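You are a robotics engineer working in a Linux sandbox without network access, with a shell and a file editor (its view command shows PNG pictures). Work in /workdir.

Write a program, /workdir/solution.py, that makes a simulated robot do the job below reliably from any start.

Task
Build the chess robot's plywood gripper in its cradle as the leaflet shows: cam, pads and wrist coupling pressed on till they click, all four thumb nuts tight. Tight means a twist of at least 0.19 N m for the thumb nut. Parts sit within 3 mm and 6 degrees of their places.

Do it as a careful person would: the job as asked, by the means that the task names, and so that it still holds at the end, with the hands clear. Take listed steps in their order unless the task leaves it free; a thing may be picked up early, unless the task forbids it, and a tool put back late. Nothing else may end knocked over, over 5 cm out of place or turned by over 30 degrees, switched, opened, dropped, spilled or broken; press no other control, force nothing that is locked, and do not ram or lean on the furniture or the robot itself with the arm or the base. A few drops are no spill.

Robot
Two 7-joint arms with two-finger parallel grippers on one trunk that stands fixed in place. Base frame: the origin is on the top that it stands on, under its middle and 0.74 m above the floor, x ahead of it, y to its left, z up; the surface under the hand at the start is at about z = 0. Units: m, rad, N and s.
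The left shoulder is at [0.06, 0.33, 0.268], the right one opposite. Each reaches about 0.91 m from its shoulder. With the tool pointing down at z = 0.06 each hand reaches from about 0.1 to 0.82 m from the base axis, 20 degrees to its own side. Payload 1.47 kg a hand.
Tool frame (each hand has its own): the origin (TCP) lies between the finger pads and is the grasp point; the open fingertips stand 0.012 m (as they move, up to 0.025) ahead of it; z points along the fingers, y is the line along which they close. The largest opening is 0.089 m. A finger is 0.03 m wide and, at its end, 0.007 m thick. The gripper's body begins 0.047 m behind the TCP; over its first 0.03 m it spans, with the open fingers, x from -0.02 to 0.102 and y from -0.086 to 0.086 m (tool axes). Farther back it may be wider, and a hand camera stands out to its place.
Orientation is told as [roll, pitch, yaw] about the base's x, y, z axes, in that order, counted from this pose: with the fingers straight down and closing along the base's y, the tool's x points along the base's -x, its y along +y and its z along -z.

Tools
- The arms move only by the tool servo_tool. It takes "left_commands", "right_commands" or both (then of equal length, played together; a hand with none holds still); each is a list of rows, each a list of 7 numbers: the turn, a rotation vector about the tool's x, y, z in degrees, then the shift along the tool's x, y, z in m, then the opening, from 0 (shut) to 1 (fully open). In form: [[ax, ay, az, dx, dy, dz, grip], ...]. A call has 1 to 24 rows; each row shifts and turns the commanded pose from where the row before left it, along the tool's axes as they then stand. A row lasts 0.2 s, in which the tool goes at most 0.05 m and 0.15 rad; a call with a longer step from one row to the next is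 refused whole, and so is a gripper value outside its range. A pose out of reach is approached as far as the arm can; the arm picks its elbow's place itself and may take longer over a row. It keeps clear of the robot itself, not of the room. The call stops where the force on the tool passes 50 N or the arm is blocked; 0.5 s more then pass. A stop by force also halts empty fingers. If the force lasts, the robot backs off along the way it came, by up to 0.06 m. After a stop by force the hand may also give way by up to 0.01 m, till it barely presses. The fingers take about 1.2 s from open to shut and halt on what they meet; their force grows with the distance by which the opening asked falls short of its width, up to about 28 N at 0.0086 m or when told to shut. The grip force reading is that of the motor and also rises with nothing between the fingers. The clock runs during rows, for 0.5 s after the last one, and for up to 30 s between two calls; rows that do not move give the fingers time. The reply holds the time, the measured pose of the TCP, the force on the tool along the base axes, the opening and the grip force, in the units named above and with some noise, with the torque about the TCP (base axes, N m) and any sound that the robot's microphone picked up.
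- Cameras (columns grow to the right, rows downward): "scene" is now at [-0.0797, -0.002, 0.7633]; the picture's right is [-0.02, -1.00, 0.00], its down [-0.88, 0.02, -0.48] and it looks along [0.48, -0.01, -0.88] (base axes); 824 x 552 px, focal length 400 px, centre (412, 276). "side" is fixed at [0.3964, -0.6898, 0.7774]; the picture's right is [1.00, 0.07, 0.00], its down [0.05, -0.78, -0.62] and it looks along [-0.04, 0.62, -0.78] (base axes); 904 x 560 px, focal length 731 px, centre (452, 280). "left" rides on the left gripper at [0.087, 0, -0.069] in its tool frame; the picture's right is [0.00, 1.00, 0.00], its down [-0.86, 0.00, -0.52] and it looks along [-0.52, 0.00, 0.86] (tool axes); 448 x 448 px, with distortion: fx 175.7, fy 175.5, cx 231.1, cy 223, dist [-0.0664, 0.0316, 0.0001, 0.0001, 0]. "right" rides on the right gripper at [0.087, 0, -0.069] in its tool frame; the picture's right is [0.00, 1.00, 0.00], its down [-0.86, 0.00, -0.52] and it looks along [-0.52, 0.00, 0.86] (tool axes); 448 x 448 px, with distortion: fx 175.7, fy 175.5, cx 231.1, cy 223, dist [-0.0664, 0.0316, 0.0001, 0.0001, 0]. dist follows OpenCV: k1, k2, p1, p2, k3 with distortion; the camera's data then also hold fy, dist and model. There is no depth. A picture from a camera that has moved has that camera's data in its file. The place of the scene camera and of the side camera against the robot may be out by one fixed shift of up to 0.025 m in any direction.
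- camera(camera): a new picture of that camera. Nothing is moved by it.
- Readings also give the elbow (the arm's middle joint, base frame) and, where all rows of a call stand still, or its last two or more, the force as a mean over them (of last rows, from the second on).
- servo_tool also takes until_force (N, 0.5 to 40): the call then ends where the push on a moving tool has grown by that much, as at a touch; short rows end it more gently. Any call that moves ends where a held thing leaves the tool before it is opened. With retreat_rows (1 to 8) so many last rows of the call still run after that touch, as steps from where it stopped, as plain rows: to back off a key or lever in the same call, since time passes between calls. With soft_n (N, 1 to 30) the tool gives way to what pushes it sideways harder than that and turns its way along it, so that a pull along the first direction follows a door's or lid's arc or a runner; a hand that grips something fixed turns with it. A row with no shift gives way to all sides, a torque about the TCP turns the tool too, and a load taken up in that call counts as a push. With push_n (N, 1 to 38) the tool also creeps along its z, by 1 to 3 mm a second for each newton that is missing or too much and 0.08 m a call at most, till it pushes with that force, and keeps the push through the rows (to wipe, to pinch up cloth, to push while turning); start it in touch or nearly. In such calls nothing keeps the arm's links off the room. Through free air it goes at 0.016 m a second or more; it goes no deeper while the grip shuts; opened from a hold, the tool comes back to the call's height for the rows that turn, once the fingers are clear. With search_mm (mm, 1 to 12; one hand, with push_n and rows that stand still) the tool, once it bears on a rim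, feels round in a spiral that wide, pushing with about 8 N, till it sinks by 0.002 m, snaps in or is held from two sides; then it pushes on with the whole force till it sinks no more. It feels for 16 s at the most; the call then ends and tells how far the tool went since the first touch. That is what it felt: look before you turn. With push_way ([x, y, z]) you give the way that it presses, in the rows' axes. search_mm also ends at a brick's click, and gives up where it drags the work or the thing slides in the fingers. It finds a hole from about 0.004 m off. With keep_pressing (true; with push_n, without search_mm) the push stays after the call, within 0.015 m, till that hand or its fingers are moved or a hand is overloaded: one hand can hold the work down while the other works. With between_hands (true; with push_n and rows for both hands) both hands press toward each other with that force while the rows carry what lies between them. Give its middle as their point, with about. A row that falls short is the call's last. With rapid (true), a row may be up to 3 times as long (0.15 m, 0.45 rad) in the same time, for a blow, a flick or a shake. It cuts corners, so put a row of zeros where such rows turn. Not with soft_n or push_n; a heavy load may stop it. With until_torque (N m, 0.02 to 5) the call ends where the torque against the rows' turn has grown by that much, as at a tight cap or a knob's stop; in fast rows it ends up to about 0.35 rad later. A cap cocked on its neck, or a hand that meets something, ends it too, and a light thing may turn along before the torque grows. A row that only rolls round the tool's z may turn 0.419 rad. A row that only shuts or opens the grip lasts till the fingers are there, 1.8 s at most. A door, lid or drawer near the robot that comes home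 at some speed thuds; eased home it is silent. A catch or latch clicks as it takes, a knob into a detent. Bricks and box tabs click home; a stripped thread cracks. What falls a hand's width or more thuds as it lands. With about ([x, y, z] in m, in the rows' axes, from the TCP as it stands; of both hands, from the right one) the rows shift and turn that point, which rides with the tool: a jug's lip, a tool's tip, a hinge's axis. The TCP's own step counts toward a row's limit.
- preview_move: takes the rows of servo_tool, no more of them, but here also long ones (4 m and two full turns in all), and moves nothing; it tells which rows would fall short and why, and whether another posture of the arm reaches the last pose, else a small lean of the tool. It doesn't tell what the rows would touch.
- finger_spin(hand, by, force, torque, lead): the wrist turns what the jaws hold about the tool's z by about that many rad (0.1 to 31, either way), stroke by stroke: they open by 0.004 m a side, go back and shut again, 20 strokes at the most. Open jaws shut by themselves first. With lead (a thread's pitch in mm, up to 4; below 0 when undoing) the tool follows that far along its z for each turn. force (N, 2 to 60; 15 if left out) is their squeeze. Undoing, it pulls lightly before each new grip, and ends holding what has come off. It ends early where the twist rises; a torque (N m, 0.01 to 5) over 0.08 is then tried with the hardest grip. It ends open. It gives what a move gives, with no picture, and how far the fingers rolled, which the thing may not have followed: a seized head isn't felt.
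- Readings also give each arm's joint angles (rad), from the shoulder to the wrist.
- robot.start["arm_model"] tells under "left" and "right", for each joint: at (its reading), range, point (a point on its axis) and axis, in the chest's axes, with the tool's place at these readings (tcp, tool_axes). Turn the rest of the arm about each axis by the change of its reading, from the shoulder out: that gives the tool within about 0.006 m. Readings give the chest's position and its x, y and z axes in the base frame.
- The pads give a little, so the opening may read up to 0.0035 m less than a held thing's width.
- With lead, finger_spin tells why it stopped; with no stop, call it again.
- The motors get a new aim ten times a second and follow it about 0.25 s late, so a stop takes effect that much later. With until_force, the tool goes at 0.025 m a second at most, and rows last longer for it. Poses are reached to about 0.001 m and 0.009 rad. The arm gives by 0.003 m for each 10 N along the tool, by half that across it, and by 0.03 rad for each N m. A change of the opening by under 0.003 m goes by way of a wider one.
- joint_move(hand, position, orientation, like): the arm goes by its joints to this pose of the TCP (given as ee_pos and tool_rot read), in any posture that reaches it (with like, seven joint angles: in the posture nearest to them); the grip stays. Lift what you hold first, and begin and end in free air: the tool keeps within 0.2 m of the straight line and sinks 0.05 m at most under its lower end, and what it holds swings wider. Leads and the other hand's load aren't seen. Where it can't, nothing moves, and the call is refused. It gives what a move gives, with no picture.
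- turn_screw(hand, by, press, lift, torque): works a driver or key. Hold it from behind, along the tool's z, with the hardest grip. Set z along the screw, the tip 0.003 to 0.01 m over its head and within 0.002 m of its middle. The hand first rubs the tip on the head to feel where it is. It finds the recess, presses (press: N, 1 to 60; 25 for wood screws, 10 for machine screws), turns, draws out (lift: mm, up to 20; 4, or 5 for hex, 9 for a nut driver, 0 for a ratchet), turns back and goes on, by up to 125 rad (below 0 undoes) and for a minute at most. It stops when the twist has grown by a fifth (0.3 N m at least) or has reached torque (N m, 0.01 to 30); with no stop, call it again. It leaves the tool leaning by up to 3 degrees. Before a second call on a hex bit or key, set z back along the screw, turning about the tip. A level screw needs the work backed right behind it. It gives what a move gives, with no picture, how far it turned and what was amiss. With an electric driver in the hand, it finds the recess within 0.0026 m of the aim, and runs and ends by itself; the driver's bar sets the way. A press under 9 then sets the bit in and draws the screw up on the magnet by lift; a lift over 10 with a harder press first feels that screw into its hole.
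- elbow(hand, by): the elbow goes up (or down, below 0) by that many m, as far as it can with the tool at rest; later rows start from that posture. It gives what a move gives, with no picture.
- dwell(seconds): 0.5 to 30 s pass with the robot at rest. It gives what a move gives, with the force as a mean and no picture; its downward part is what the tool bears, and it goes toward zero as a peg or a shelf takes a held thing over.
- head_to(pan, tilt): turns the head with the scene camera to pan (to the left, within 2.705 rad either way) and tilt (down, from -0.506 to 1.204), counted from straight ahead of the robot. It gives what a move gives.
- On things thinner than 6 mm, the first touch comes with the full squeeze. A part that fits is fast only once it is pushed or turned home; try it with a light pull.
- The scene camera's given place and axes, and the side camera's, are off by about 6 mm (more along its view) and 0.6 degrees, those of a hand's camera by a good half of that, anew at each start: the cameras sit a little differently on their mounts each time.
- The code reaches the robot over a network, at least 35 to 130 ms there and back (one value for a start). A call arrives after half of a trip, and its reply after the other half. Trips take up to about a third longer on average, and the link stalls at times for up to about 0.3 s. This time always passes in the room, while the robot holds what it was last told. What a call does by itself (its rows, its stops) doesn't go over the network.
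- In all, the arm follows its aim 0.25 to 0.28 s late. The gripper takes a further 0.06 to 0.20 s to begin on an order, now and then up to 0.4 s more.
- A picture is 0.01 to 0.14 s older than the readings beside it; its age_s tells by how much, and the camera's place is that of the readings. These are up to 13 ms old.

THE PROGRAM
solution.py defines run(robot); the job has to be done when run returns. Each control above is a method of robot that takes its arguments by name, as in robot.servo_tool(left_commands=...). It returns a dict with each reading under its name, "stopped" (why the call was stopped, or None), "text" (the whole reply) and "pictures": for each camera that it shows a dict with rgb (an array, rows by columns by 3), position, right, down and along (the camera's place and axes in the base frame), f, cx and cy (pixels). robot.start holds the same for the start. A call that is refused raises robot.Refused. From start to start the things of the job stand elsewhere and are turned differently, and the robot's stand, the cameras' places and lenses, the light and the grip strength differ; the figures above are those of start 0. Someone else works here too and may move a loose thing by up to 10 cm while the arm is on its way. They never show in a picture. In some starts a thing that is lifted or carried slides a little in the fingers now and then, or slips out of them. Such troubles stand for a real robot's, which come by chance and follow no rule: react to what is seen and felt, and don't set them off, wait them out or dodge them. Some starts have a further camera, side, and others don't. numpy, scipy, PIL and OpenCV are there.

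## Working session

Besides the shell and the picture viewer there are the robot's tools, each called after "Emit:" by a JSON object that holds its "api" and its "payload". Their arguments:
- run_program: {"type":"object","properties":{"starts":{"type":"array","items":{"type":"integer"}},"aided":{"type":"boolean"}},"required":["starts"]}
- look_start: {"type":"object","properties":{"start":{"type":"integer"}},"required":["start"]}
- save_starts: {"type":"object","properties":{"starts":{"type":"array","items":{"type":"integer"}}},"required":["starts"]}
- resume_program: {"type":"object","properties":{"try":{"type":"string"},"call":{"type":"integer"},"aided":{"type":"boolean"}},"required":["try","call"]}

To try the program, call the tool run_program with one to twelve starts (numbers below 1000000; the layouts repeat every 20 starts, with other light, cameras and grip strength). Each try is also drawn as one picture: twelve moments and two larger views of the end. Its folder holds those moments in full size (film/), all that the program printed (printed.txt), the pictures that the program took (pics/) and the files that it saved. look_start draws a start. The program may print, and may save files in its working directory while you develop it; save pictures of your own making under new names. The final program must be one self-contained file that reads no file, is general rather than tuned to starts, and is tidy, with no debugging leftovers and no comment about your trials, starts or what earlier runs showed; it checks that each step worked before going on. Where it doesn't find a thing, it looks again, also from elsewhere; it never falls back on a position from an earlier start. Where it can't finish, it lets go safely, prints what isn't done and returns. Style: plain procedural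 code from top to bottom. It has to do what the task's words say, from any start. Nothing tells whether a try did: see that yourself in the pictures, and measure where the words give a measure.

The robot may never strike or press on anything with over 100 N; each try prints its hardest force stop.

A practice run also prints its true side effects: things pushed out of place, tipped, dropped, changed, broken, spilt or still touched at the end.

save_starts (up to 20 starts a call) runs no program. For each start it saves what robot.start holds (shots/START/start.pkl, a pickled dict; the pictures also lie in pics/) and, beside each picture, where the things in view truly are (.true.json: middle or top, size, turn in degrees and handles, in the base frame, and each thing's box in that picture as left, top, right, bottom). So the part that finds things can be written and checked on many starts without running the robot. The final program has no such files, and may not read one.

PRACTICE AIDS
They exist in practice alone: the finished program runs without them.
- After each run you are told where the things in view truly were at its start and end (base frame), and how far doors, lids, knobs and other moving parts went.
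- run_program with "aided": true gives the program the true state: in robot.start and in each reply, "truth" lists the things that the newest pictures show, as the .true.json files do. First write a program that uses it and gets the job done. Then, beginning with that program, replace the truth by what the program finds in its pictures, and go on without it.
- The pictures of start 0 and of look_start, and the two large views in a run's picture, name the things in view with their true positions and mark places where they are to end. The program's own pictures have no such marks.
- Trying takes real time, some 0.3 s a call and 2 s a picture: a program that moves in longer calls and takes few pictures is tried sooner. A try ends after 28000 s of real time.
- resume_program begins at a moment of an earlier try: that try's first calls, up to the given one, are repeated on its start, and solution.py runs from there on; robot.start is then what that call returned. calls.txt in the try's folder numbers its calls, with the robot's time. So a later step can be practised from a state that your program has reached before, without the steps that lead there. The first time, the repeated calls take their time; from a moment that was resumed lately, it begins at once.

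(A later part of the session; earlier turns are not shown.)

```bash
cd /workdir/dev; cat p4_arm.py p5_room.py p6_travel.py
```

```text
# ---------------------------------------------------------------- the arms

FINGERS_DOWN = np.diag([-1.0, 1.0, -1.0])
WIDEST = 0.089
ARM = {"robot": None, "reading": None, "aim": {}, "grip": {}, "at work": set(HANDS)}


def reading(hand, name):
    return np.array(ARM["reading"][f"{hand}_{name}"])


def tool_pose(hand):
    axes = Rotation.from_euler("xyz", reading(hand, "tool_rot")).as_matrix() @ FINGERS_DOWN
    return frame(reading(hand, "ee_pos"), axes)


def tool_axes(yaw, lean=0.0):
    """Fingers down, turned by yaw; a lean above zero raises the camera."""
    return spin(yaw) @ FINGERS_DOWN @ turn([0, lean, 0])


def forward(hand, joints):
    """The tool's pose, and a point and the direction of each joint's axis."""
    start = ARM["robot"].start
    model = start["arm_model"][hand]
    pose, points, axes = frame(start["chest position"]), [], []
    for point, axis, angle in zip(np.array(model["point"]), unit(np.array(model["axis"])), joints - model["at"]):
        points.append(apply(pose, point))
        axes.append(pose[:3, :3] @ axis)
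        step = turn(axis * angle)
        pose = pose @ frame(point - step @ point, step)
    return pose @ frame(model["tcp"], np.transpose(model["tool_axes"])), np.array(points), np.array(axes)


def shoulder(hand):
    start = ARM["robot"].start
    return np.add(start["chest position"], start["arm_model"][hand]["point"][0])


def solve_joints(hand, target, swivel, seed=None):
    """Joint angles for a tool pose with the third joint at swivel, or None."""
    side = -SIDE[hand]
    azimuth = heading(target[:3, 3] - shoulder(hand))
    roll = wrap(side * (azimuth - heading(target[:3, 1]) + np.pi / 2) - np.pi)
    joints = np.array([side * azimuth - swivel, 0.0, swivel, 1.9, 0.0, 1.2, roll] if seed is None else seed)
    joints[2] = swivel
    free = [0, 1, 3, 4, 5, 6]
    for _ in range(25):
        pose, points, axes = forward(hand, joints)
        error = np.r_[target[:3, 3] - pose[:3, 3], 0.3 * cv2.Rodrigues(target[:3, :3] @ pose[:3, :3].T)[0][:, 0]]
        if np.linalg.norm(error) < 3e-4:
            if seed is None:
                joints[6] = wrap(joints[6])
            low, high = np.transpose(ARM["robot"].start["arm_model"][hand]["range"])
            return joints if np.all((joints > low + 0.15) & (joints < high - 0.15)) else None
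        rates = np.vstack([np.cross(axes, pose[:3, 3] - points).T, 0.3 * axes.T])[:, free]
        step = np.linalg.solve(rates.T @ rates + 1e-4 * np.eye(6), rates.T @ error)
        joints[free] += step * min(1, 0.4 / np.abs(step).max())
    return None


def note(reply):
    ARM["reading"] = reply
    return reply


def rows_between(start, end, grip, step):
    vector = turn_of(start[:3, :3].T @ end[:3, :3])
    shift = end[:3, 3] - start[:3, 3]
    count = max(1, int(np.ceil(max(np.linalg.norm(shift) / step, np.linalg.norm(vector) / 0.14))))
    return [[*np.degrees(vector / count), *((start[:3, :3] @ turn(vector * i / count)).T @ shift / count), grip]
            for i in range(count)]


def send(hand, rows, **options):
    rows = [[float(value) for value in row] for row in rows]
    return note(ARM["robot"].servo_tool(**{f"{hand}_commands": rows}, **options))


def move(hand, *targets, step=0.03, rest=0, **options):
    """Straight lines through the targets; False where the move was stopped."""
    rows, start = [], ARM["aim"][hand]
    for target in targets:
        rows += rows_between(start, target, ARM["grip"][hand], step)
        start = target
    rows += [[0, 0, 0, 0, 0, 0, ARM["grip"][hand]]] * rest
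    for first in range(0, len(rows), 24):
        if send(hand, rows[first:first + 24], **options)["stopped"]:
            ARM["aim"][hand] = tool_pose(hand)
            return False
    ARM["aim"][hand] = start
    return True


def set_opening(hand, width):
    ARM["grip"][hand] = float(np.clip(width / WIDEST, 0, 1))
    send(hand, [[0, 0, 0, 0, 0, 0, ARM["grip"][hand]]])
    return float(reading(hand, "opening"))


def take_view(hand):
    time.sleep(0.3)
    picture = ARM["robot"].camera(camera=hand)["pictures"][hand]
    return make_view(hand, picture, tool_pose(hand), float(reading(hand, "opening")))


# ---------------------------------------------------------------- the room: mat, base plate, leaflet

ROOM = {"base": None, "cast": {}, "fixed": {}}
THINGS = []  # the parts that lie about or sit in the assembly: kind, pose, built
MAT = make_shape([box(-200, 100, -380, 380, -14, 0)], step=12 * MM)
PALETTE = {  # logarithms of red and of blue over green, counted from the mean of mat and table
    "ground": [(-0.05, -0.175), (0, 0), (0.05, 0.175)],
    "orange": [(0.9, -0.8), (0.75, -0.52), (1.1, -0.7)],
    "red": [(1.2, -0.08), (0.85, -0.03)],
    "brass": [(0.47, -0.66), (0.5, -1.0), (0.15, -0.7)],
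    "blue": [(-0.17, 0.48), (0, 0.41)],
    "wood": [(0.35, -0.26), (0.44, -0.36)],
    "grey": [(0.27, 0), (0.3, -0.07)],
}
COLOURS = [*PALETTE, "white"]


def chroma(rgb):
    logs = np.log(rgb + 4)
    return logs[..., ::2] - logs[..., 1:2]


def grid(low, high, step):
    return np.stack(np.meshgrid(*[np.arange(a, b + 1e-9, step) for a, b in zip(low, high)], indexing="ij"), -1)


def clear_pixels(view, pixels):
    """Which pixels lie in the picture and off the open fingers."""
    across, down = pixels[..., 0], pixels[..., 1]
    between = np.abs(across - view["centre"][0]) < 50
    return (across > 3) & (across < 444) & (down > 3) & (down < np.where(between, 350, 250))


def plan_chroma(views, points):
    """The middling chroma of points over the views; not a number where none shows them."""
    layers = []
    for view in views:
        pixels = project(view, points)
        layers.append(np.where(clear_pixels(view, pixels)[..., None], chroma(sample(view["rgb"], pixels)), np.nan))
    layers = np.sort(layers, axis=0)
    middle = np.sum(~np.isnan(layers), axis=0, keepdims=True) // 2
    return np.take_along_axis(layers, middle, axis=0)[0]


def largest_patch(mask):
    labels, _ = ndimage.label(mask)
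    return labels == np.argmax(np.bincount(labels.ravel(), mask.ravel()))


def find_base(views):
    """The base plate's pose from the green mat that carries its cradle, or None."""
    points = grid((0.08, -0.6, MAT_TOP), (0.7, 0.6, MAT_TOP), 3 * MM)[:, :, 0]
    colours = plan_chroma(views, points)
    green = largest_patch(ndimage.binary_opening(np.all(colours < -0.08, axis=2), iterations=2))
    middle, (long, short), angle = cv2.minAreaRect(points[green][:, :2].astype(np.float32))
    if abs(max(long, short) - 0.76) > 0.05 or abs(min(long, short) - 0.3) > 0.05:
        return None
    yaw = wrap(2 * np.radians(angle + (90 if long > short else 0))) / 2
    pose = frame([*middle, MAT_TOP], spin(yaw)) @ frame([50 * MM, 0, 0])
    return fit(MAT, pose, views, [10 * MM, 10 * MM, 1e-5, 1e-5, 1e-5, 0.02], (10, 8, 6, 4))


def calibrate(views, rough):
    """Finds one camera's place on its mount, and the base plate's pose, from views all round the plate."""
    spread = [8 * MM, 8 * MM, 1e-5, 1e-5, 1e-5, 0.02]
    for x, y in sorted(itertools.product((0, 8, -8, 16, -16), repeat=2), key=np.linalg.norm):
        MOUNT[views[0]["hand"]][:] = 0
        base = fit(BASE, shifted(rough, [x * MM, y * MM, 0]), views, spread, (9, 8, 6, 5, 4, 3), calibrate=True)
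        base = fit(BASE, base, views, spread, (3, 2, 1.5, 1.5), calibrate=True)
        if agreement(BASE, base, views) > 0.52:
            return base
    raise Trouble("the base plate is not to be made out")


def learn_colours(hand, views):
    """Notes the chroma halfway between mat and table as this hand's camera sees them."""
    mat = apply(ROOM["base"], grid((-0.19, -0.37, 0), (0.09, 0.37, 0), 0.01))
    table = apply(ROOM["base"], grid((-0.28, -0.25, -MAT_TOP), (-0.21, 0.25, -MAT_TOP), 0.01))
    chromas = [np.nanmedian(plan_chroma(views, points.reshape(-1, 3)), axis=0) for points in (mat, table)]
    ROOM["cast"][hand] = np.mean(chromas, 0).astype(np.float32)


@functools.cache
def palette_table():
    """The number of the nearest colour for chromas from -2 to 2 in steps of 0.02."""
    chromas = grid((-2, -2), (2, 2), 0.02)[:, :, None]
    return np.argmin([dot(chromas - shades, chromas - shades).min(2) for shades in PALETTE.values()], 0)


def sort_colours(views):
    """Gives each view a map with the number of each pixel's colour; grey far brighter than the ground is white."""
    for view in views:
        cells = np.clip((chroma(view["rgb"]) - ROOM["cast"][view["hand"]] + 2.01) / 0.02, 0, 200).astype(int)
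        colours = palette_table()[cells[..., 0], cells[..., 1]].astype(np.uint8)
        ground, light = (colours == 0) + np.float32(0.01), view["rgb"][..., 1]
        usual = cv2.blur(light * ground, (41, 41)) / cv2.blur(ground, (41, 41))
        colours[(colours == COLOURS.index("grey")) & (light > 1.2 * usual)] = COLOURS.index("white")
        view["colours"] = colours


def explain(views, shape, pose, colours):
    """Takes the pixels of these colours within a known shape's outline out of the vote."""
    numbers = [COLOURS.index(colour) for colour in colours]
    for view in views:
        outline = np.zeros_like(view["colours"])
        for wire in shape["wires"]:
            points = apply(pose, wire)
            points = points[apply(inverse(camera_pose(view)), points)[:, 2] > 0.02]
            if len(points):
                hull = cv2.convexHull(np.rint(project(view, points)).astype(np.int32))
                cv2.fillConvexPoly(outline, hull, 1)
                cv2.polylines(outline, [hull], True, 1, 3)
        view["colours"][(outline > 0) & np.isin(view["colours"], numbers)] = len(COLOURS)


def votes(views, points):
    """For each colour of the palette, the share of the near views that show it at each point."""
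    flat = points.reshape(-1, 3)
    counts = np.zeros((len(COLOURS) + 1, len(flat)), np.float32)
    for view in views:
        sight = flat - view["told"][:3, 3]
        near = np.flatnonzero(dot(sight, sight) < 0.37 ** 2)
        pixels = np.rint(project(view, flat[near])).astype(int)
        seen = clear_pixels(view, pixels)
        counts[view["colours"][pixels[seen, 1], pixels[seen, 0]], near[seen]] += 1
    return (counts[:-1] / np.maximum(counts[:-1].sum(0), 2.5)).reshape((-1,) + points.shape[:-1])


def share_of(colours, views, points):
    return votes(views, points)[[COLOURS.index(colour) for colour in colours]].sum(0)


def floor_height(points):
    local = apply(inverse(ROOM["base"]), points)
    return np.where((np.abs(local[..., 0] + 0.05) < 0.15) & (np.abs(local[..., 1]) < 0.38), MAT_TOP, 0.0)


def find_leaflet(views):
    """The pose of the middle of the leaflet's foot, behind the mat."""
    points = apply(ROOM["base"], grid((0.102, -0.5, -MAT_TOP), (0.24, 0.5, -MAT_TOP), 2 * MM)[:, :, 0])
    card = largest_patch(ndimage.binary_opening(share_of(COLOURS[1:], views, points) > 0.6, np.ones((15, 25))))
    columns = np.flatnonzero(card.any(0))
    foot = points[card.argmax(0)[columns], columns]
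    foot = foot[np.abs(foot[:, 0] - np.median(foot[:, 0])) < 0.025]
    along_x, along_y, x, y = cv2.fitLine(foot[:, :2].astype(np.float32), cv2.DIST_L1, 0, 0.01, 0.001)[:, 0]
    middle = (foot[0, 1] + foot[-1, 1]) / 2
    return frame([x + (middle - y) * along_x / along_y, middle, 0], spin(-np.arctan(along_x / along_y)))
# ---------------------------------------------------------------- free space and travel

TRAVEL_HEIGHT = 0.2
TABLE = make_shape([box(-300, 900, -900, 900, -90, 0)], step=0.3)
WALLS = make_shape([box(-900, 600, 570, 900, -90, 1200), box(330, 600, -900, 900, -90, 1200)], step=0.3)
TRAYS = make_shape([box(-200, 300, -700, -417, -14, 42)], step=0.02)
LEAFLET = make_shape([prism([(-3, 0), (131, 285), (200, 285), (200, 0)], -230, 230)], step=0.02)
TRUNK = make_shape([box(-150, 112, -45, 45, 0, 70)] + [solid for y in (330, -330) for solid in (
    disc(68, 0, 190, (60, y)), oval(78, 122, 190, 350, (60, y)))], step=0.03)


def obstacles(without=None):
    return [*ROOM["fixed"].values(), *((SHAPES[t["kind"]], t["pose"]) for t in THINGS if t is not without)]


def is_clear(shape, pose, margin, without=None):
    return all(gap_between(shape, pose, *obstacle) >= margin for obstacle in obstacles(without))


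def arm_room(hand, joints):
    """How far elbow and forearm keep off walls, leaflet and table, beyond what they need."""
    _, points, axes = forward(hand, joints)
    links = np.array([points[3] + 0.11 * axes[3], points[3] - 0.11 * axes[3], points[4]])
    gaps = [depth_outside(shape["solids"], apply(inverse(pose), links)).min()
            for shape, pose in (ROOM["fixed"]["walls"], ROOM["fixed"]["leaflet"])]
    return min(min(gaps) - 0.085, links[:, 2].min() - 0.14)


def line_between(start, end):
    count = int(np.linalg.norm(end[:3, 3] - start[:3, 3]) / 0.06) + 1
    vector = turn_of(start[:3, :3].T @ end[:3, :3])
    return [frame(start[:3, 3] + share * (end[:3, 3] - start[:3, 3]), start[:3, :3] @ turn(share * vector))
            for share in np.arange(1, count + 1) / count]


def posture(hand, poses):
    """Joint angles at the first pose from which the arm passes through the others with room, or None."""
    line = [poses[0]] + [pose for pair in zip(poses, poses[1:]) for pose in line_between(*pair)]
    for swivel in (0, 0.3, -0.3, 0.6, -0.6, 0.9, -0.9):
        chain = [None]
        for pose in line:
            chain.append(solve_joints(hand, pose, swivel, chain[-1]))
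            if chain[-1] is None or arm_room(hand, chain[-1]) < 0:
                break
        else:
            return chain[1]
    return None


def backed_off(tool, distance):
    return tool @ frame([0, 0, -distance])


def station_over(tool):
    """A pose at travel height, well off the arms' columns, from which the tool is reached in a line."""
    station = raised(tool, max(0, TRAVEL_HEIGHT - tool[2, 3]))
    for hand in HANDS:
        outward = (station[:3, 3] - shoulder(hand)) * [1, 1, 0]
        station = shifted(station, unit(outward) * max(0, 0.25 - np.linalg.norm(outward)))
    return station


def path_room(hand, corners):
    """The least room of arm and hand along straight joint moves, beyond what they need."""
    shape, least = hand_shape(round(ARM["grip"][hand] * WIDEST / MM)), 1.0
    for start, end in zip(corners, corners[1:]):
        for share in np.linspace(0, 1, int(np.abs(end - start).max() / 0.25) + 3)[1:-1]:
            joints = start + share * (end - start)
            tool = forward(hand, joints)[0]
            gaps = [gap_between(shape, tool, *ROOM["fixed"][name]) for name in ("walls", "leaflet", "trunk")]
            least = min(least, arm_room(hand, joints), min(gaps) - 0.01, tool[2, 3] - TRAVEL_HEIGHT + 0.035)
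    return least


def joint_line(hand, goal, target):
    """Goes to the goal's joint angles in pieces so short that the arm keeps to the straight joint path."""
    start = reading(hand, "joint angles")
    upright = min(start[3], goal[3]) < 1.6 and min(start[1], goal[1]) < -0.7
    count = int(np.abs(goal - start)[:6].max() / (0.35 if upright else 1.0)) + 1
    for piece in range(1, count + 1):
        joints = start + (goal - start) * piece / count
        tool = target if piece == count and target is not None else forward(hand, joints)[0]
        angles = Rotation.from_matrix(tool[:3, :3] @ FINGERS_DOWN).as_euler("xyz")
        reply = note(ARM["robot"].joint_move(hand=hand, position=tool[:3, 3].tolist(), orientation=angles.tolist(),
                                             like=joints.tolist()))
        ARM["aim"][hand] = tool_pose(hand) if reply["stopped"] else tool
        if reply["stopped"]:
            raise Trouble(f"the {hand} arm was stopped on its way: {reply['stopped']}")


def travel(hand, goal, target=None):
    """Takes the arm to these joint angles, directly or by way of a high pose over the middle."""
    middle = frame([0.34, SIDE[hand] * 0.16, 0.33], tool_axes(0))
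    hub = solve_joints(hand, middle @ frame(axes=spin(SIDE[hand] * 2.5)), 0)
    here = reading(hand, "joint angles")
    routes = [[goal], [np.r_[hub[:6], (here[6] + goal[6]) / 2], goal],
              [np.r_[hub[:6], here[6]], np.r_[hub[:6], goal[6]], goal]]
    if path_room(hand, [here, goal]) < 0:
        routes.sort(key=lambda route: -min(path_room(hand, [here, *route]), 0))
    for route in routes:
        try:
            for joints in route:
                joint_line(hand, joints, target if joints is goal else None)
            return
        except ARM["robot"].Refused:
            continue
    raise Trouble(f"the {hand} arm finds no way")


def rise(hand):
    """Lifts the tool to travel height."""
    station = station_over(ARM["aim"][hand])
    if not np.allclose(station, ARM["aim"][hand], atol=0.005):
        move(hand, station)


def stow(hand):
    """Raises an arm over its own column, out of the other's way."""
    if hand in ARM["at work"]:
        postures = [np.array([outward, -0.9, 0, 1.4, 0, 1.5, 0]) for outward in (0, -0.15, -0.3)]
        goal = max(postures, key=lambda joints: min(arm_room(hand, joints), 0))
        rise(hand)
        for _ in range(2):
            if np.abs(reading(hand, "joint angles") - goal).max() > 0.2:
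                travel(hand, goal)
        ARM["at work"].remove(hand)


def go_to(hand, tool, then=()):
    """Brings the tool to a pose from above, in a posture that also suits the poses that follow."""
    station = station_over(tool)
    joints = posture(hand, [station, tool, *then])
    if joints is None:
        raise Trouble(f"the {hand} arm does not reach")
    stow(HANDS[1 - HANDS.index(hand)])
    ARM["at work"].add(hand)
    rise(hand)
    travel(hand, joints, station)
    if not np.allclose(station, tool):
        move(hand, tool, rest=1)
    if np.linalg.norm(tool_pose(hand)[:3, 3] - tool[:3, 3]) > 5 * MM:
        ARM["aim"][hand] = tool_pose(hand)
        raise Trouble(f"the {hand} hand fell short")


def can_go(hand, tool, opening, margin=0.01):
    shape = hand_shape(round(opening / MM))
    poses = [station_over(tool), tool]
    return all(is_clear(shape, pose, margin) for pose in poses) and posture(hand, poses) is not None


def viewpoint(target, distance, yaw, lean, row):
    """The tool pose that shows the target in the middle column of the picture, at this row."""
    axes = tool_axes(yaw, lean)
    angle = np.radians(31.15) - np.arctan((223 - row) / 175.5)
    return frame(target - axes @ ([0.087, 0, -0.069] + distance * np.array([-np.sin(angle), 0, np.cos(angle)])), axes)


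def views_from(hand, tools):
    """Pictures from these poses, each drawn toward the middle as far as need be."""
    views = []
    if ARM["grip"][hand] < 1:
        set_opening(hand, WIDEST)
    for tool in tools:
        inward = np.array([0.38, 0, 0.25]) - tool[:3, 3]
        for nearer in (shifted(tool, inward * share) for share in (0, 0.06, 0.12, 0.2, 0.3)):
            if can_go(hand, nearer, WIDEST):
                go_to(hand, nearer)
                views.append(take_view(hand))
                break
    return views


def place_room(base):
    """Sets the zones to keep off about the base plate's pose."""
    ROOM["base"] = base
    ROOM["fixed"].update(table=(TABLE, frame()), mat=(MAT, base), base=(BASE, base), trays=(TRAYS, base),
                         trunk=(TRUNK, frame()), walls=(WALLS, base))


def place_leaflet(foot):
    ROOM["fixed"]["leaflet"] = (LEAFLET, foot @ frame(axes=turn([np.pi / 2, 0, 0])))


def survey_views(hand, shift=0.0):
    """Pictures of this hand's half of the table, from both sides."""
    side, base = SIDE[hand], ROOM["base"]
    spots = [(30, 110, 90), (30, 240, 90), (30, 370, 90), (-120, 370, 90), (-140, 240, 90), (-150, 110, 90),
             (-120, 190, 10), (-100, 330, 35), (20, 360, 180), (-130, 120, 180), (-150, 90, -90), (-110, 330, -90),
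             (30, 330, -90)]
    return views_from(hand, [frame(apply(base, [x * MM + shift, (side * y + 15) * MM + shift, 0.165]),
                                   tool_axes(np.radians(side * yaw), 0.1)) for x, y, yaw in spots])


def calibration_views(hand):
    target = apply(ROOM["base"], [-0.01, 0, 0.026])
    return views_from(hand, [viewpoint(target, 0.22, np.radians(SIDE[hand] * yaw), np.radians(lean), row)
                             for yaw, lean, row in ((10, -10, 120), (270, -25, 170), (180, 5, 110), (90, -35, 150))])


def find_mat():
    """Looks down from high up, keeping well off the wall, till the mat with the cradle is found."""
    ROOM["fixed"].update(trunk=(TRUNK, frame()), walls=(WALLS, frame([0.4, -0.09, 0])))
    place_leaflet(frame([0.5, 0, 0]))
    views = []
    for x, height in ((0.38, 0.33), (0.32, 0.4), (0.44, 0.4)):
        views += views_from("right", [frame([x, y, height], tool_axes(-0.3)) for y in (-0.14, 0.1)])
        base = find_base(views)
        if base is not None:
            return base
    raise Trouble("the mat with the cradle is not to be seen")
```

```bash
cd /workdir/dev; cat p7_find.py; echo ------; cat devlib.py; echo -----; cat t26.py; echo ----; cat t28.py; echo ----; cat x_util.py e9.py; echo ---; cat x_phys.py; cat all26.sh
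```

```text
# ---------------------------------------------------------------- finding the parts

VOXEL = 3 * MM
FLAT = np.array([3 * MM, 3 * MM, 0.1 * MM, 1e-5, 1e-5, 0.1])  # how freely a fit may shift and turn a pose
FREE = np.array([3 * MM, 3 * MM, 2 * MM, 0.2, 0.2, 0.2])
ON_SIDE, ON_END, OVER = turn([np.pi / 2, 0, 0]), turn([0, np.pi / 2, 0]), turn([np.pi, 0, 0])
RESTS = {  # the ways in which each kind can lie on a flat surface, besides upright
    "servo": [ON_SIDE, ON_SIDE.T, ON_END, ON_END.T], "bush": [ON_SIDE], "collar": [ON_SIDE], "pad": [ON_SIDE],
    "spacer": [ON_SIDE], "nut": [ON_SIDE, OVER], "coupling": [ON_SIDE],
}
KINDS = {"orange": ["coupling"], "red": ["pad"], "brass": ["bush"], "blue": ["servo"],
         "wood": ["cover", "left finger", "right finger"], "white": ["cam", "spacer"], "grey": ["nut", "collar"]}
SHADES = {"blue": ["white", "grey"], "white": ["grey"]}  # other colours that parts of a colour also show
REVERSIBLE = ("cam", "collar", "pad", "spacer", "coupling")
SERVO_TOP = grid((-0.012, -0.004, 0.025), (0.012, 0.004, 0.025), 0.004)
COUNT = {"bush": 2, "collar": 2, "pad": 2, "spacer": 4, "nut": 4}


@functools.cache
def inner_points(kind):
    """Points spread through a part, and the number of voxels that it fills."""
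    corners = SHAPES[kind]["corners"]
    points = np.random.default_rng(0).uniform(corners.min(0), corners.max(0), (4000, 3))
    points = points[depth_outside(SHAPES[kind]["solids"], points) < 0]
    return points, len(points) / 4000 * np.prod(np.ptp(corners, axis=0) / VOXEL)


def top_points(kind, pose):
    """Points of a part's upper surface, away from its rims and holes."""
    shape, points = SHAPES[kind], inner_points(kind)[0]
    points = points[(depth_outside(shape["solids"], points) < -1.2 * MM) & (depth_outside(shape["marks"], points) > MM)]
    points = points + 1.5 * MM * pose[2, :3]
    return apply(pose, points[depth_outside(shape["solids"], points + MM * pose[2, :3]) > 0][:100])


def placed(points, axes, positions):
    return points @ np.swapaxes(axes, -1, -2) + positions[..., None, :]


def resting(kind, axes, positions):
    """The positions raised or lowered till the part touches mat or table."""
    rim = SHAPES[kind]["point"][~SHAPES[kind]["outline_only"]]
    rim = placed(rim[::len(rim) // 70 + 1], axes, positions)
    return positions + UP * (floor_height(rim) - rim[..., 2]).max(-1)[..., None]


def best_filling(kind, rest, seed, volume, corner):
    """The pose that best fills the volume about the seed, and its worth; a rest of None leans in any way."""
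    random = np.random.default_rng(0)
    points, size_in_voxels = inner_points(kind)[0][:130], inner_points(kind)[1]
    count, reach = (1500 if "finger" in kind or rest is None else 400), SHAPES[kind]["radius"]
    axes = Rotation.from_rotvec(np.outer(random.uniform(-np.pi, np.pi, count), UP)).as_matrix()
    if rest is None:
        axes = Rotation.from_rotvec(random.normal(0, 0.6, (count, 3)) * [1, 1, 0]).as_matrix() @ axes
    else:
        axes = axes @ rest
    positions = seed - placed(points[random.integers(len(points), size=(count, 1))], axes, np.zeros(3))[:, 0]
    for size in (8, 6, 4, 3, 2, 1.5, 1, 0):
        positions = resting(kind, axes, positions)
        cells = np.rint((placed(points, axes, positions) - corner) / VOXEL).astype(int)
        worth = size_in_voxels * volume.take(np.ravel_multi_index(cells.T, volume.shape, mode="clip")).mean(0)
        parents = np.repeat(np.argsort(-worth)[:20], 12)
        noise = random.normal(0, size * MM / 2, (len(parents), 6)) * (np.arange(len(parents)) % 12 > 0)[:, None]
        middles = placed(SHAPES[kind]["middle"][None], axes[parents], positions[parents])[:, 0] + noise[:, :3]
        turns = noise[:, 3:] / reach * (1 if rest is None else UP)
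        axes = Rotation.from_rotvec(turns).as_matrix() @ axes[parents]
        positions = middles - axes @ SHAPES[kind]["middle"]
    return frame(positions[0], axes[0]), worth.max()


def best_views(views, point, count=7):
    """The nearest views that show the point."""
    showing = [view for view in views if clear_pixels(view, project(view, point))]
    return sorted(showing, key=lambda view: np.linalg.norm(view["told"][:3, 3] - point))[:count]


def blockers_near(point, without=None):
    near = [(SHAPES[t["kind"]]["solids"], t["pose"]) for t in THINGS
            if t is not without and np.linalg.norm(t["pose"][:3, 3] - point) < 0.13]
    return [(BASE["solids"], ROOM["base"]), *near]


def turned_over(kind, pose):
    return pose @ frame(SHAPES[kind]["middle"], OVER) @ frame(-SHAPES[kind]["middle"])


def look_alikes(kind, pose, leaning, views):
    """Poses that fill much the same space and that only edges and label tell apart."""
    if kind == "servo":
        rolls = [turn([quarter * np.pi / 2, 0, 0]) for quarter in range(4 if leaning else 1)]
        body = [pose @ frame([0, 0, 12 * MM], roll) @ frame([0, 0, -12 * MM]) for roll in rolls]
        pose = max(body, key=lambda pose: share_of(SHADES["blue"], views, apply(pose, SERVO_TOP)).mean())
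        return [pose, pose @ frame(axes=spin(np.pi))]
    if kind in ("nut", "bush") and (leaning or abs(pose[2, 2]) < 0.5):
        return [pose, turned_over(kind, pose)]
    return [turned_over(kind, pose) if kind in REVERSIBLE and pose[2, 2] < 0 else pose]


def identify(colour, seed, views):
    """The part and pose that best explain the pictures about a seed."""
    kinds, reach = KINDS[colour], 0.15 if colour == "wood" else 0.05
    corner = np.array([*(seed[:2] - reach), VOXEL / 2])
    colours = [colour, *SHADES.get(colour, [])]
    shares = share_of(colours, best_views(views, seed, 10), grid(corner, [*(seed[:2] + reach), 0.07], VOXEL))
    volume = np.minimum(2 * shares - 1, 0.7)
    views, blockers = best_views(views, seed), blockers_near(seed)
    guesses = []
    for kind in kinds:
        for rest in [np.eye(3), *RESTS.get(kind, []), None]:
            pose, worth = best_filling(kind, rest, seed, volume, corner)
            guesses += [(kind, alike, rest is None, worth) for alike in look_alikes(kind, pose, rest is None, views)]
    most = max(1.0, *(guess[3] for guess in guesses))
    guesses = [guess for guess in guesses if guess[3] > 0.5 * most]
    if "spacer" in kinds and seed[2] - floor_height(seed) > 0.035:
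        guesses += [("spacer", frame([*seed[:2], floor_height(seed)], spin(yaw)), False, most) for yaw in (0, 0.5)]
    found = []
    for kind, pose, leaning, worth in guesses:
        pose = fit(SHAPES[kind], pose, views, FREE if leaning else FLAT, blockers=blockers)
        sure = agreement(SHAPES[kind], pose, views, blockers)
        floating = abs(resting(kind, pose[:3, :3], pose[:3, 3])[2] - pose[2, 3])
        tint = share_of(colours, views, top_points(kind, pose)).mean()
        edges = sure
        sure = sure * min(1, tint / 0.8) - 0.02 * max(0, floating / MM - 1.5)
        score = sure + 0.2 * worth / most - 0.05 * leaning
        found.append({"kind": kind, "pose": pose, "sure": sure, "score": score, "leaning": leaning, "built": False, "tint": tint, "edges": edges, "worth": worth})
    DEBUG(seed, found, most)
    return max(found, key=lambda thing: thing["score"], default=None)


def missing(kind, sure=0.0):
    return COUNT.get(kind, 1) - sum(thing["kind"] == kind and thing["sure"] >= sure for thing in THINGS)


def explain_thing(views, thing):
    colour = next(colour for colour, kinds in KINDS.items() if thing["kind"] in kinds)
    explain(views, SHAPES[thing["kind"]], thing["pose"], [colour, *SHADES.get(colour, [])])


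def is_taken(point):
    return any(depth_outside(shape["solids"], apply(inverse(pose), point)) < 2 * MM for shape, pose in obstacles())


def find_seeds(views, low, high):
    """For each colour, the spots over the table that most views show in it, the clearest first."""
    step = 4 * MM
    layer = grid([*low, 2 * MM], [*high, 2 * MM], step)[:, :, 0]
    levels = [layer + UP * step * level for level in range(18)]
    shares = np.stack([votes(views, points) * (points[..., 2] > floor_height(points)) for points in levels], -1)
    seeds = {}
    for colour in KINDS:
        strength = ndimage.gaussian_filter(shares[COLOURS.index(colour)], 1.3 if colour == "wood" else 0.8)
        peaks = np.argwhere((strength > 0.33) & (strength == ndimage.maximum_filter(strength, 5)))
        seeds[colour] = layer[0, 0] + step * peaks[np.argsort(-strength[tuple(peaks.T)])]
    return seeds


def find_parts(views, low, high):
    """Adds to the known things those missing parts that the views show between two corners."""
    sort_colours(views)
    explain(views, BASE, ROOM["base"], ["wood"])
    for name in ("leaflet", "trays", "trunk"):
        explain(views, *ROOM["fixed"][name], KINDS)
    for thing in THINGS:
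        explain_thing(views, thing)
    for colour, seeds in find_seeds(views, low, high).items():
        for seed in seeds[:60]:
            if all(missing(kind, 0.6) <= 0 for kind in KINDS[colour]):
                break
            if not is_taken(seed) and share_of([colour], views, seed) > 0.4:
                thing = identify(colour, seed, views)
                if thing and thing["sure"] > 0.4:
                    THINGS.append(thing)
                    explain_thing(views, thing)
    THINGS.sort(key=lambda thing: -thing["sure"])
    for number in reversed(range(len(THINGS))):
        if missing(THINGS[number]["kind"]) < 0:
            DEBUG(None, [THINGS[number]], 0)
            del THINGS[number]


------
import pickle,glob,os,sys
for f in sorted(glob.glob('/workdir/dev/p[0-9]*.py')): exec(compile(open(f).read(),f,'exec'))
np.set_printoptions(precision=4,suppress=True,linewidth=200)
R0=np.diag([-1.,1,-1])
def loadview(f):
    r=pickle.load(open(f,'rb'));(h,p),=r['pictures'].items();s=r['state']
    v=make_view(h,p,frame(s[h+'_ee_pos'],Rotation.from_euler('xyz',s[h+'_tool_rot']).as_matrix()@R0),s[h+'_opening']);v['raw']=p['rgb'];v['truth']=r.get('truth');v['name']=os.path.basename(f)[:-4];return v
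def overlay(view,items,centre=None,half=60,scale=4,gamma=0.7,blockers=()):
    c=project(view,np.array(centre if centre is not None else items[0][1][:3,3]))
    n=int(2*half*scale);A=np.array([[-scale,0,n/2+scale*c[0]],[0,-scale,n/2+scale*c[1]]],float)
    a=cv2.warpAffine(view.get('raw',view['rgb']),A,(n,n),flags=cv2.INTER_CUBIC)[:,:,::-1]
    a=np.ascontiguousarray((255*(np.clip(a,0,255)/255)**gamma).astype(np.uint8))
    for shape,pose in items:
        i=visible_edges(shape,pose,view,blockers)
        for u in project(view,apply(pose,shape['point'][i]))@A[:,:2].T+A[:,2]:
            if np.abs(u).max()<1e4: cv2.circle(a,(int(round(u[0])),int(round(u[1]))),1 if scale>2.5 else 0,(255,0,255),-1)
    return a
def sheet(ims,cols,path='/tmp/m.png'):
    ims=list(ims)
    while len(ims)%cols: ims.append(ims[0]*0)
    cv2.imwrite(path,np.vstack([np.hstack(ims[i:i+cols]) for i in range(0,len(ims),cols)]))
def fit_params(build,par,groups,spread,reaches=(4,3,3,2,2,1.5,1.5,1.5,1.5),calibrate=False,psd=2.0):
    """groups: list of [pose, views]; fits named params + poses."""
    names=list(par);x=np.array([par[n] for n in names],float)+1e-3*np.sin(np.arange(len(names))+1);x0=x.copy();n=len(x);G=len(groups)
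    sp=np.r_[[psd]*n,np.tile(spread,G),[5e-3 if calibrate else 1e-9]*3,[0.01 if calibrate else 1e-9]*3];ch=np.zeros(len(sp))
    for reach in reaches:
        sh=build(dict(zip(names,x)));D=[]
        for k in range(n):
            y=x.copy();y[k]+=1e-5;D.append((build(dict(zip(names,y)))['point']-sh['point'])/1e-5)
        D=np.array(D);J=[];O=[];W=[]
        for g,(pose,views) in enumerate(groups):
            for v in views:
                i=visible_edges(sh,pose,v)
                if not len(i): continue
                r,o,w=edge_equations(sh,pose,v,i,reach);j=np.zeros((len(i),len(sp)))
                j[:,:n]=np.sum((D[:,i]@pose[:3,:3].T)*r[:,:3],2).T;j[:,n+6*g:n+6*g+6]=r[:,:6];j[:,-6:]=r[:,6:]
                J.append(j);O.append(o);W.append(w)
        s=robust_step(np.vstack(J),np.concatenate(O),np.concatenate(W),reach,sp,ch);ch+=s;x+=s[:n]
        for g in range(G):
            d=s[n+6*g:n+6*g+6];p=groups[g][0];groups[g][0]=frame(p[:3,3]+d[:3],turn(d[3:])@p[:3,:3])
        MOUNT[groups[0][1][0]['hand']]+=s[-6:]
    par=dict(zip(names,x));sh=build(par)
    print({k:round(float(v),2) for k,v in par.items()})
    for pose,views in groups: print('  pose',pose[:3,3]*1000,np.degrees(turn_of(pose[:3,:3])),'agree',round(agreement(sh,pose,views),3))
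    return sh,par
import json
def truth_of(s):
    th={}
    for c in ['scene','side','left','right']:
        f=f'/workdir/shots/{s%20}/pics/000_{c}.true.json'
        if os.path.exists(f):
            for t in json.load(open(f))['things']: th[(t['name'],tuple(t['centre']))]=t
    return list(th.values())
def survey_dir(s): return [d for d in sorted(glob.glob(f'/workdir/runs/0[23]?_start{s}')) if os.path.exists(d+'/survey.pk')][-1]
STARTS=[20,21,22,23,24,25,6,27,28,29,30,31,32,33,34,35,37,18,39]
def load_survey(s):
    d=survey_dir(s);o=pickle.load(open(d+'/survey.pk','rb'));V=[];cal=d+'/cal2.pk';C={}
    if os.path.exists(cal): C=pickle.load(open(cal,'rb'))
    for h in HANDS:
        c,v=[[loadview(d+'/v%03d.pkl'%n) for n in ns] for ns in o[h][2:]]
        if h not in C:
            b=calibrate(c+[v[0],v[5]],o['rough']);C[h]=(b,MOUNT[h].copy());pickle.dump(C,open(cal,'wb'));print(s,h,b[:2,3],round(agreement(BASE,b,c),2))
        MOUNT[h][:]=C[h][1];place_room(C[h][0]);learn_colours(h,v);V+=c+v
    T={}
    for v in V:
        for t in v['truth'] or []: T[(t['name'],tuple(np.round(t['centre'],2)))]=t
    return V,list(T.values())
def pp(T): return np.r_[T[:3,3]*1000,np.degrees(turn_of(T[:3,:3]))].round(1)
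-----
from devlib import *
import devlib,sys,time
KIND={'motor':'servo','plate':'cover'}
LOG=[]
def DEBUG(seed,found,most): LOG.append((seed,found,most))
devlib.DEBUG=DEBUG
def mid(t): return apply(t['pose'],SHAPES[t['kind']]['middle'])
def one(s,verbose=False):
    V,T=load_survey(s);t0=time.time();THINGS.clear();LOG.clear();sort_colours(V);place_leaflet(find_leaflet(V));B=ROOM['base'][:2,3]
    find_parts(V,B+[-.31,-.45],B+[.23,.48]);dt=time.time()-t0
    pickle.dump((THINGS,ROOM),open(f'/workdir/dev/found/{s}.pk','wb'))
    msg=[];used=[];err=[]
    for t in T:
        k=t['name'].split()[-1];k=KIND.get(k,k)
        c=[x for x in THINGS if k in x['kind'] and np.linalg.norm(mid(x)-t['centre'])<.012]
        if not c: msg.append(f"MISSED {k} {t['centre']} tilt {t['tilt']}");continue
        x=c[0];used.append(id(x));tl=np.degrees(tilt_of(x['pose']));e=np.linalg.norm(mid(x)-t['centre'])*1000;tt=t['tilt']
        if k in('pad','collar','spacer'): tt=min(tt,180-tt);tl=min(tl,180-tl)
        dy=0
        if k in('servo','finger','cam') and tt<10: dy=np.degrees(wrap((heading(x['pose'][:3,0])-np.radians(t['yaw']+90))*(2 if k=='cam' else 1)))
        if e>(4.5 if k=='finger' else 2.5) or abs(tl-tt)>6 or abs(dy)>6: msg.append(f"off {k} {t['centre']} e {e:.1f} tilt {tl:.0f}/{tt} dy {dy:.0f} sure {x['sure']:.2f}")
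    rest=[f"{x['kind'][:4]}{np.round(mid(x)[:2]*1000).astype(int)}t{np.degrees(tilt_of(x['pose'])):.0f}s{x['sure']:.2f}" for x in THINGS if id(x) not in used and (np.degrees(tilt_of(x['pose']))>3 or x['sure']<.55 or x['kind'] not in('nut','coupling'))]
    print(s,f'{dt:.0f}s seeds {len(LOG)}',{k:missing(k) for k in SHAPES if missing(k)},[f"{x['kind'][:4]}t{np.degrees(tilt_of(x['pose'])):.0f}:{x['sure']:.2f}" for x in THINGS if x['sure']<.55],'|',*rest,'| dropped',*[f"{f[0]['kind'][:4]}{f[0]['sure']:.2f}" for sd,f,m in LOG if sd is None],'|','; '.join(msg),flush=True)
    return V,T
if __name__=='__main__':
    os.makedirs('found',exist_ok=True)
    for s in [int(a) for a in sys.argv[1:]] or STARTS: one(s)
----
from t26 import *
def show(V,things,half=26,scale=4.5,n=6):
    ims=[]
    for t in things:
        W=best_views(V,mid(t),n);r=[overlay(v,[(SHAPES[t['kind']],t['pose'])],mid(t),half=half,scale=scale) for v in W]
        ims+=r+[r[0]*0]*(n-len(r))
    sheet(ims,n)
if __name__=='__main__':
    V,T=load_survey(25);L=[]
    for t in T:
        if t['tilt']>5: print(t)
    sort_colours(V);place_leaflet(find_leaflet(V))
    for c,seed in (('grey',[.195,-.305,.006]),('blue',[.215,.126,.022]),('grey',[.207,-.001,.01]),('grey',[.243,.294,.022])):
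        L.append(identify(c,np.array(seed),V));print([(x['kind'],x['leaning'],round(x['sure'],2),round(x['score'],2)) for x in LOG[-1][1]])
    show(V,L)
----
import pickle
np.set_printoptions(precision=4,suppress=True,linewidth=200)
LAST={'n':0}
def begin(robot):
    if 'arm_model' not in robot.start: print('no arm model');robot.start['arm_model']=pickle.load(open('/workdir/shots/0/start.pkl','rb'))['arm_model']
    ARM['robot']=robot;note(robot.start)
    for h in HANDS: ARM['aim'][h]=tool_pose(h);ARM['grip'][h]=float(np.clip(reading(h,'opening')/0.0885,0,1))
def take_view(hand):
    time.sleep(0.3)
    r=ARM['robot'].camera(camera=hand)
    LAST['r']=r;LAST['n']+=1
    r['state']={k:v for k,v in ARM['reading'].items() if k not in('pictures','truth')}
    pickle.dump(r,open('v%03d.pkl'%LAST['n'],'wb'))
    v=make_view(hand,r['pictures'][hand],tool_pose(hand),float(reading(hand,'opening')));v['n']=LAST['n']
    return v
def extra():
    t=ARM['reading']['text'].split('\n')
    return [l.replace('; the commanded pose is now the measured one','') for l in t if not l.startswith(('left_','right_','chest','head pan','clock','stops so','left joints','right joints'))]
def st(h,tag=''):
    print(tag,'t',ARM['reading']['clock'],'F',reading(h,'contact_force'),'M',reading(h,'moment'),'op',reading(h,'opening'),'gf',reading(h,'grip_force'),extra())
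def pp(T): return np.r_[T[:3,3]*1000,np.degrees(turn_of(T[:3,:3]))].round(1)
_joint_line=joint_line
def joint_line(hand,goal,target):
    try: _joint_line(hand,goal,target)
    except ARM['robot'].Refused as e: print('REFUSED',hand,goal,e);raise
    d=np.abs(reading(hand,'joint angles')-goal).max()
    if d>0.2: print('LIKE MISSED',hand,goal,reading(hand,'joint angles'))
def run(robot):
    begin(robot);t=time.process_time()
    base=find_mat();place_room(base);place_leaflet(base@frame([0.11,0,-MAT_TOP]));out={'rough':base}
    for hand in HANDS:
        C=calibration_views(hand);S=survey_views(hand)
        b=calibrate(C+[S[0],S[5]],ROOM['base']);out[hand]=(b,MOUNT[hand].copy(),[v['n'] for v in C],[v['n'] for v in S]);place_room(b)
        print(hand,len(C),len(S),pp(base),pp(b),round(agreement(BASE,b,C),2),round(time.process_time()-t,1))
    pickle.dump(out,open('survey.pk','wb'))
---

MOUNT['left'][:]=[-.0006,.002,.0025,.0024,.0082,-.0091];MOUNT['right'][:]=[.0017,.0012,.0025,-.0001,-.0032,-.0008]
B=frame([.4215,-.0239,.014],spin(np.radians(-.28)))
def at(x,y,z,yaw=0): return B@frame(np.array([x,y,z])*MM,spin(np.radians(yaw)))
FLAT=[3*MM,3*MM,1e-5,1e-5,1e-5,0.1]
def pp(T): return np.r_[T[:3,3]*1000,np.degrees(turn_of(T[:3,:3]))].round(2)
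def look(h,name):
    time.sleep(0.3);return snap(h,name,False)
def sgo(h,T):
    for d in (0,0.06,0.12):
        if jgo(h,shifted(T,d*unit(np.array([.4,0,T[2,3]])-T[:3,3]))): return move(h,T) if d else True
    assert 0
def xpick(h,kind,pose,yaw,width,tip,off=(0,0),tag=''):
    sh=SHAPES[kind]
    def G(): return frame(apply(pose,[off[0]*MM,off[1]*MM,tip*MM+tip_reach(width*MM)]),tool_axes(np.radians(yaw)))
    set_opening(h,(width+16)*MM)
    sgo(h,shifted(G(),[0,0,0.15-G()[2,3]]))
    move(h,raised(G(),0.06),rest=2)
    v=look(h,tag+'a');key=kind.split()[-1]
    tr=[t for t in LAST['r']['truth'] if key in t['name']]
    if key in('bush','collar','pad','spacer') and tr:
        c=min(tr,key=lambda t:np.linalg.norm(t['centre'][:2]-pose[:2,3]))['centre']
        if np.linalg.norm(c[:2]-pose[:2,3])>0.01: print('MOVED',c);return xpick(h,kind,frame([c[0],c[1],pose[2,3]]),yaw,width,tip,off,tag)
    pose=fit(sh,pose,[v],FLAT,(8,6,4,3,2,1.5));print(kind,'seen',pp(pose),agreement(sh,pose,[v]))
    assert agreement(sh,pose,[v])>0.35
    move(h,G(),step=0.015,rest=1);
    set_opening(h,0);st(h,'closed')
    v=look(h,tag+'b');pose=fit(sh,pose,[v],FLAT,(3,2,1.5,1.5));print(kind,'gripped',pp(pose),agreement(sh,pose,[v]))
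    held=inverse(camera_pose(v))@pose;it=inverse(tool_pose(h))@pose;print('in tool',pp(it))
    A=ARM['aim'][h];move(h,shifted(A,[0,0,0.15-A[2,3]]),rest=1);pass
    if A[0,3]<0.25: move(h,shifted(ARM['aim'][h],[0.08,0,0.03]))
    return held,it
def xhover(h,kind,held,intool,target,above,tag=''):
    sh=SHAPES[kind];T=raised(target,above*MM)@inverse(intool)
    assert jgo(h,shifted(T,[0,0,0.2-T[2,3]]))
    move(h,T,rest=2);v=look(h,tag+'c');P=camera_pose(v)@held
    P2=fit(sh,P,[v],[MM,MM,MM,.01,.01,.01],(3,2,1.5,1.5));print('hover',pp(inverse(target)@P),'refit',pp(inverse(target)@P2),agreement(sh,P2,[v]))
    intool=inverse(tool_pose(h))@P
    return intool
def where(h,intool,target,tag=''): print(tag,'part-target',pp(inverse(target)@tool_pose(h)@intool));st(h,tag)
def xinsert(h,kind,held,it,T,above,width,force=10,tag='',search=3):
    it=xhover(h,kind,held,it,T,above+4,tag)
    move(h,raised(T,above*MM)@inverse(it),step=0.005,rest=1);print('above',pp(inverse(T)@tool_pose(h)@it))
    move(h,raised(T,-3*MM)@inverse(it),step=0.005,until_force=4);where(h,it,T,'touched')
    z=(inverse(T)@tool_pose(h)@it)[2,3]
    if z>2.5*MM: xpush(h,force,search_mm=search);where(h,it,T,'searched')
    return it
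def xpush(h,force,n=3,**o):
    send(h,[[0,0,0,0,0,0,ARM['grip'][h]]]*n,push_n=force,**o);ARM['aim'][h]=tool_pose(h)
def xleave(h,kind,target,width,tag=''):
    set_opening(h,(width+6)*MM)
    move(h,raised(ARM['aim'][h],0.07),rest=2);v=look(h,tag+'d')
    P=fit(SHAPES[kind],target,[v],[MM,MM,3*MM,.02,.02,.05],(4,3,2,1.5,1.5));print('left',pp(inverse(target)@P),agreement(SHAPES[kind],P,[v]))
    A=ARM['aim'][h];move(h,shifted(A,[0,0,0.2-A[2,3]]))
def face(intool,target,h,yaw):
    T=target@inverse(intool);d=np.radians(yaw)-(heading(T[:3,1])-np.pi/2)
    return target@frame(axes=spin(d))
export OMP_NUM_THREADS=1 OPENBLAS_NUM_THREADS=1
python t26.py 20 21 22 23 24 25 6 27 28 29 > /tmp/a.txt 2>&1 &  python t26.py 30 31 32 33 34 35 37 18 39 > /tmp/b.txt 2>&1; wait; cat /tmp/a.txt /tmp/b.txt
```

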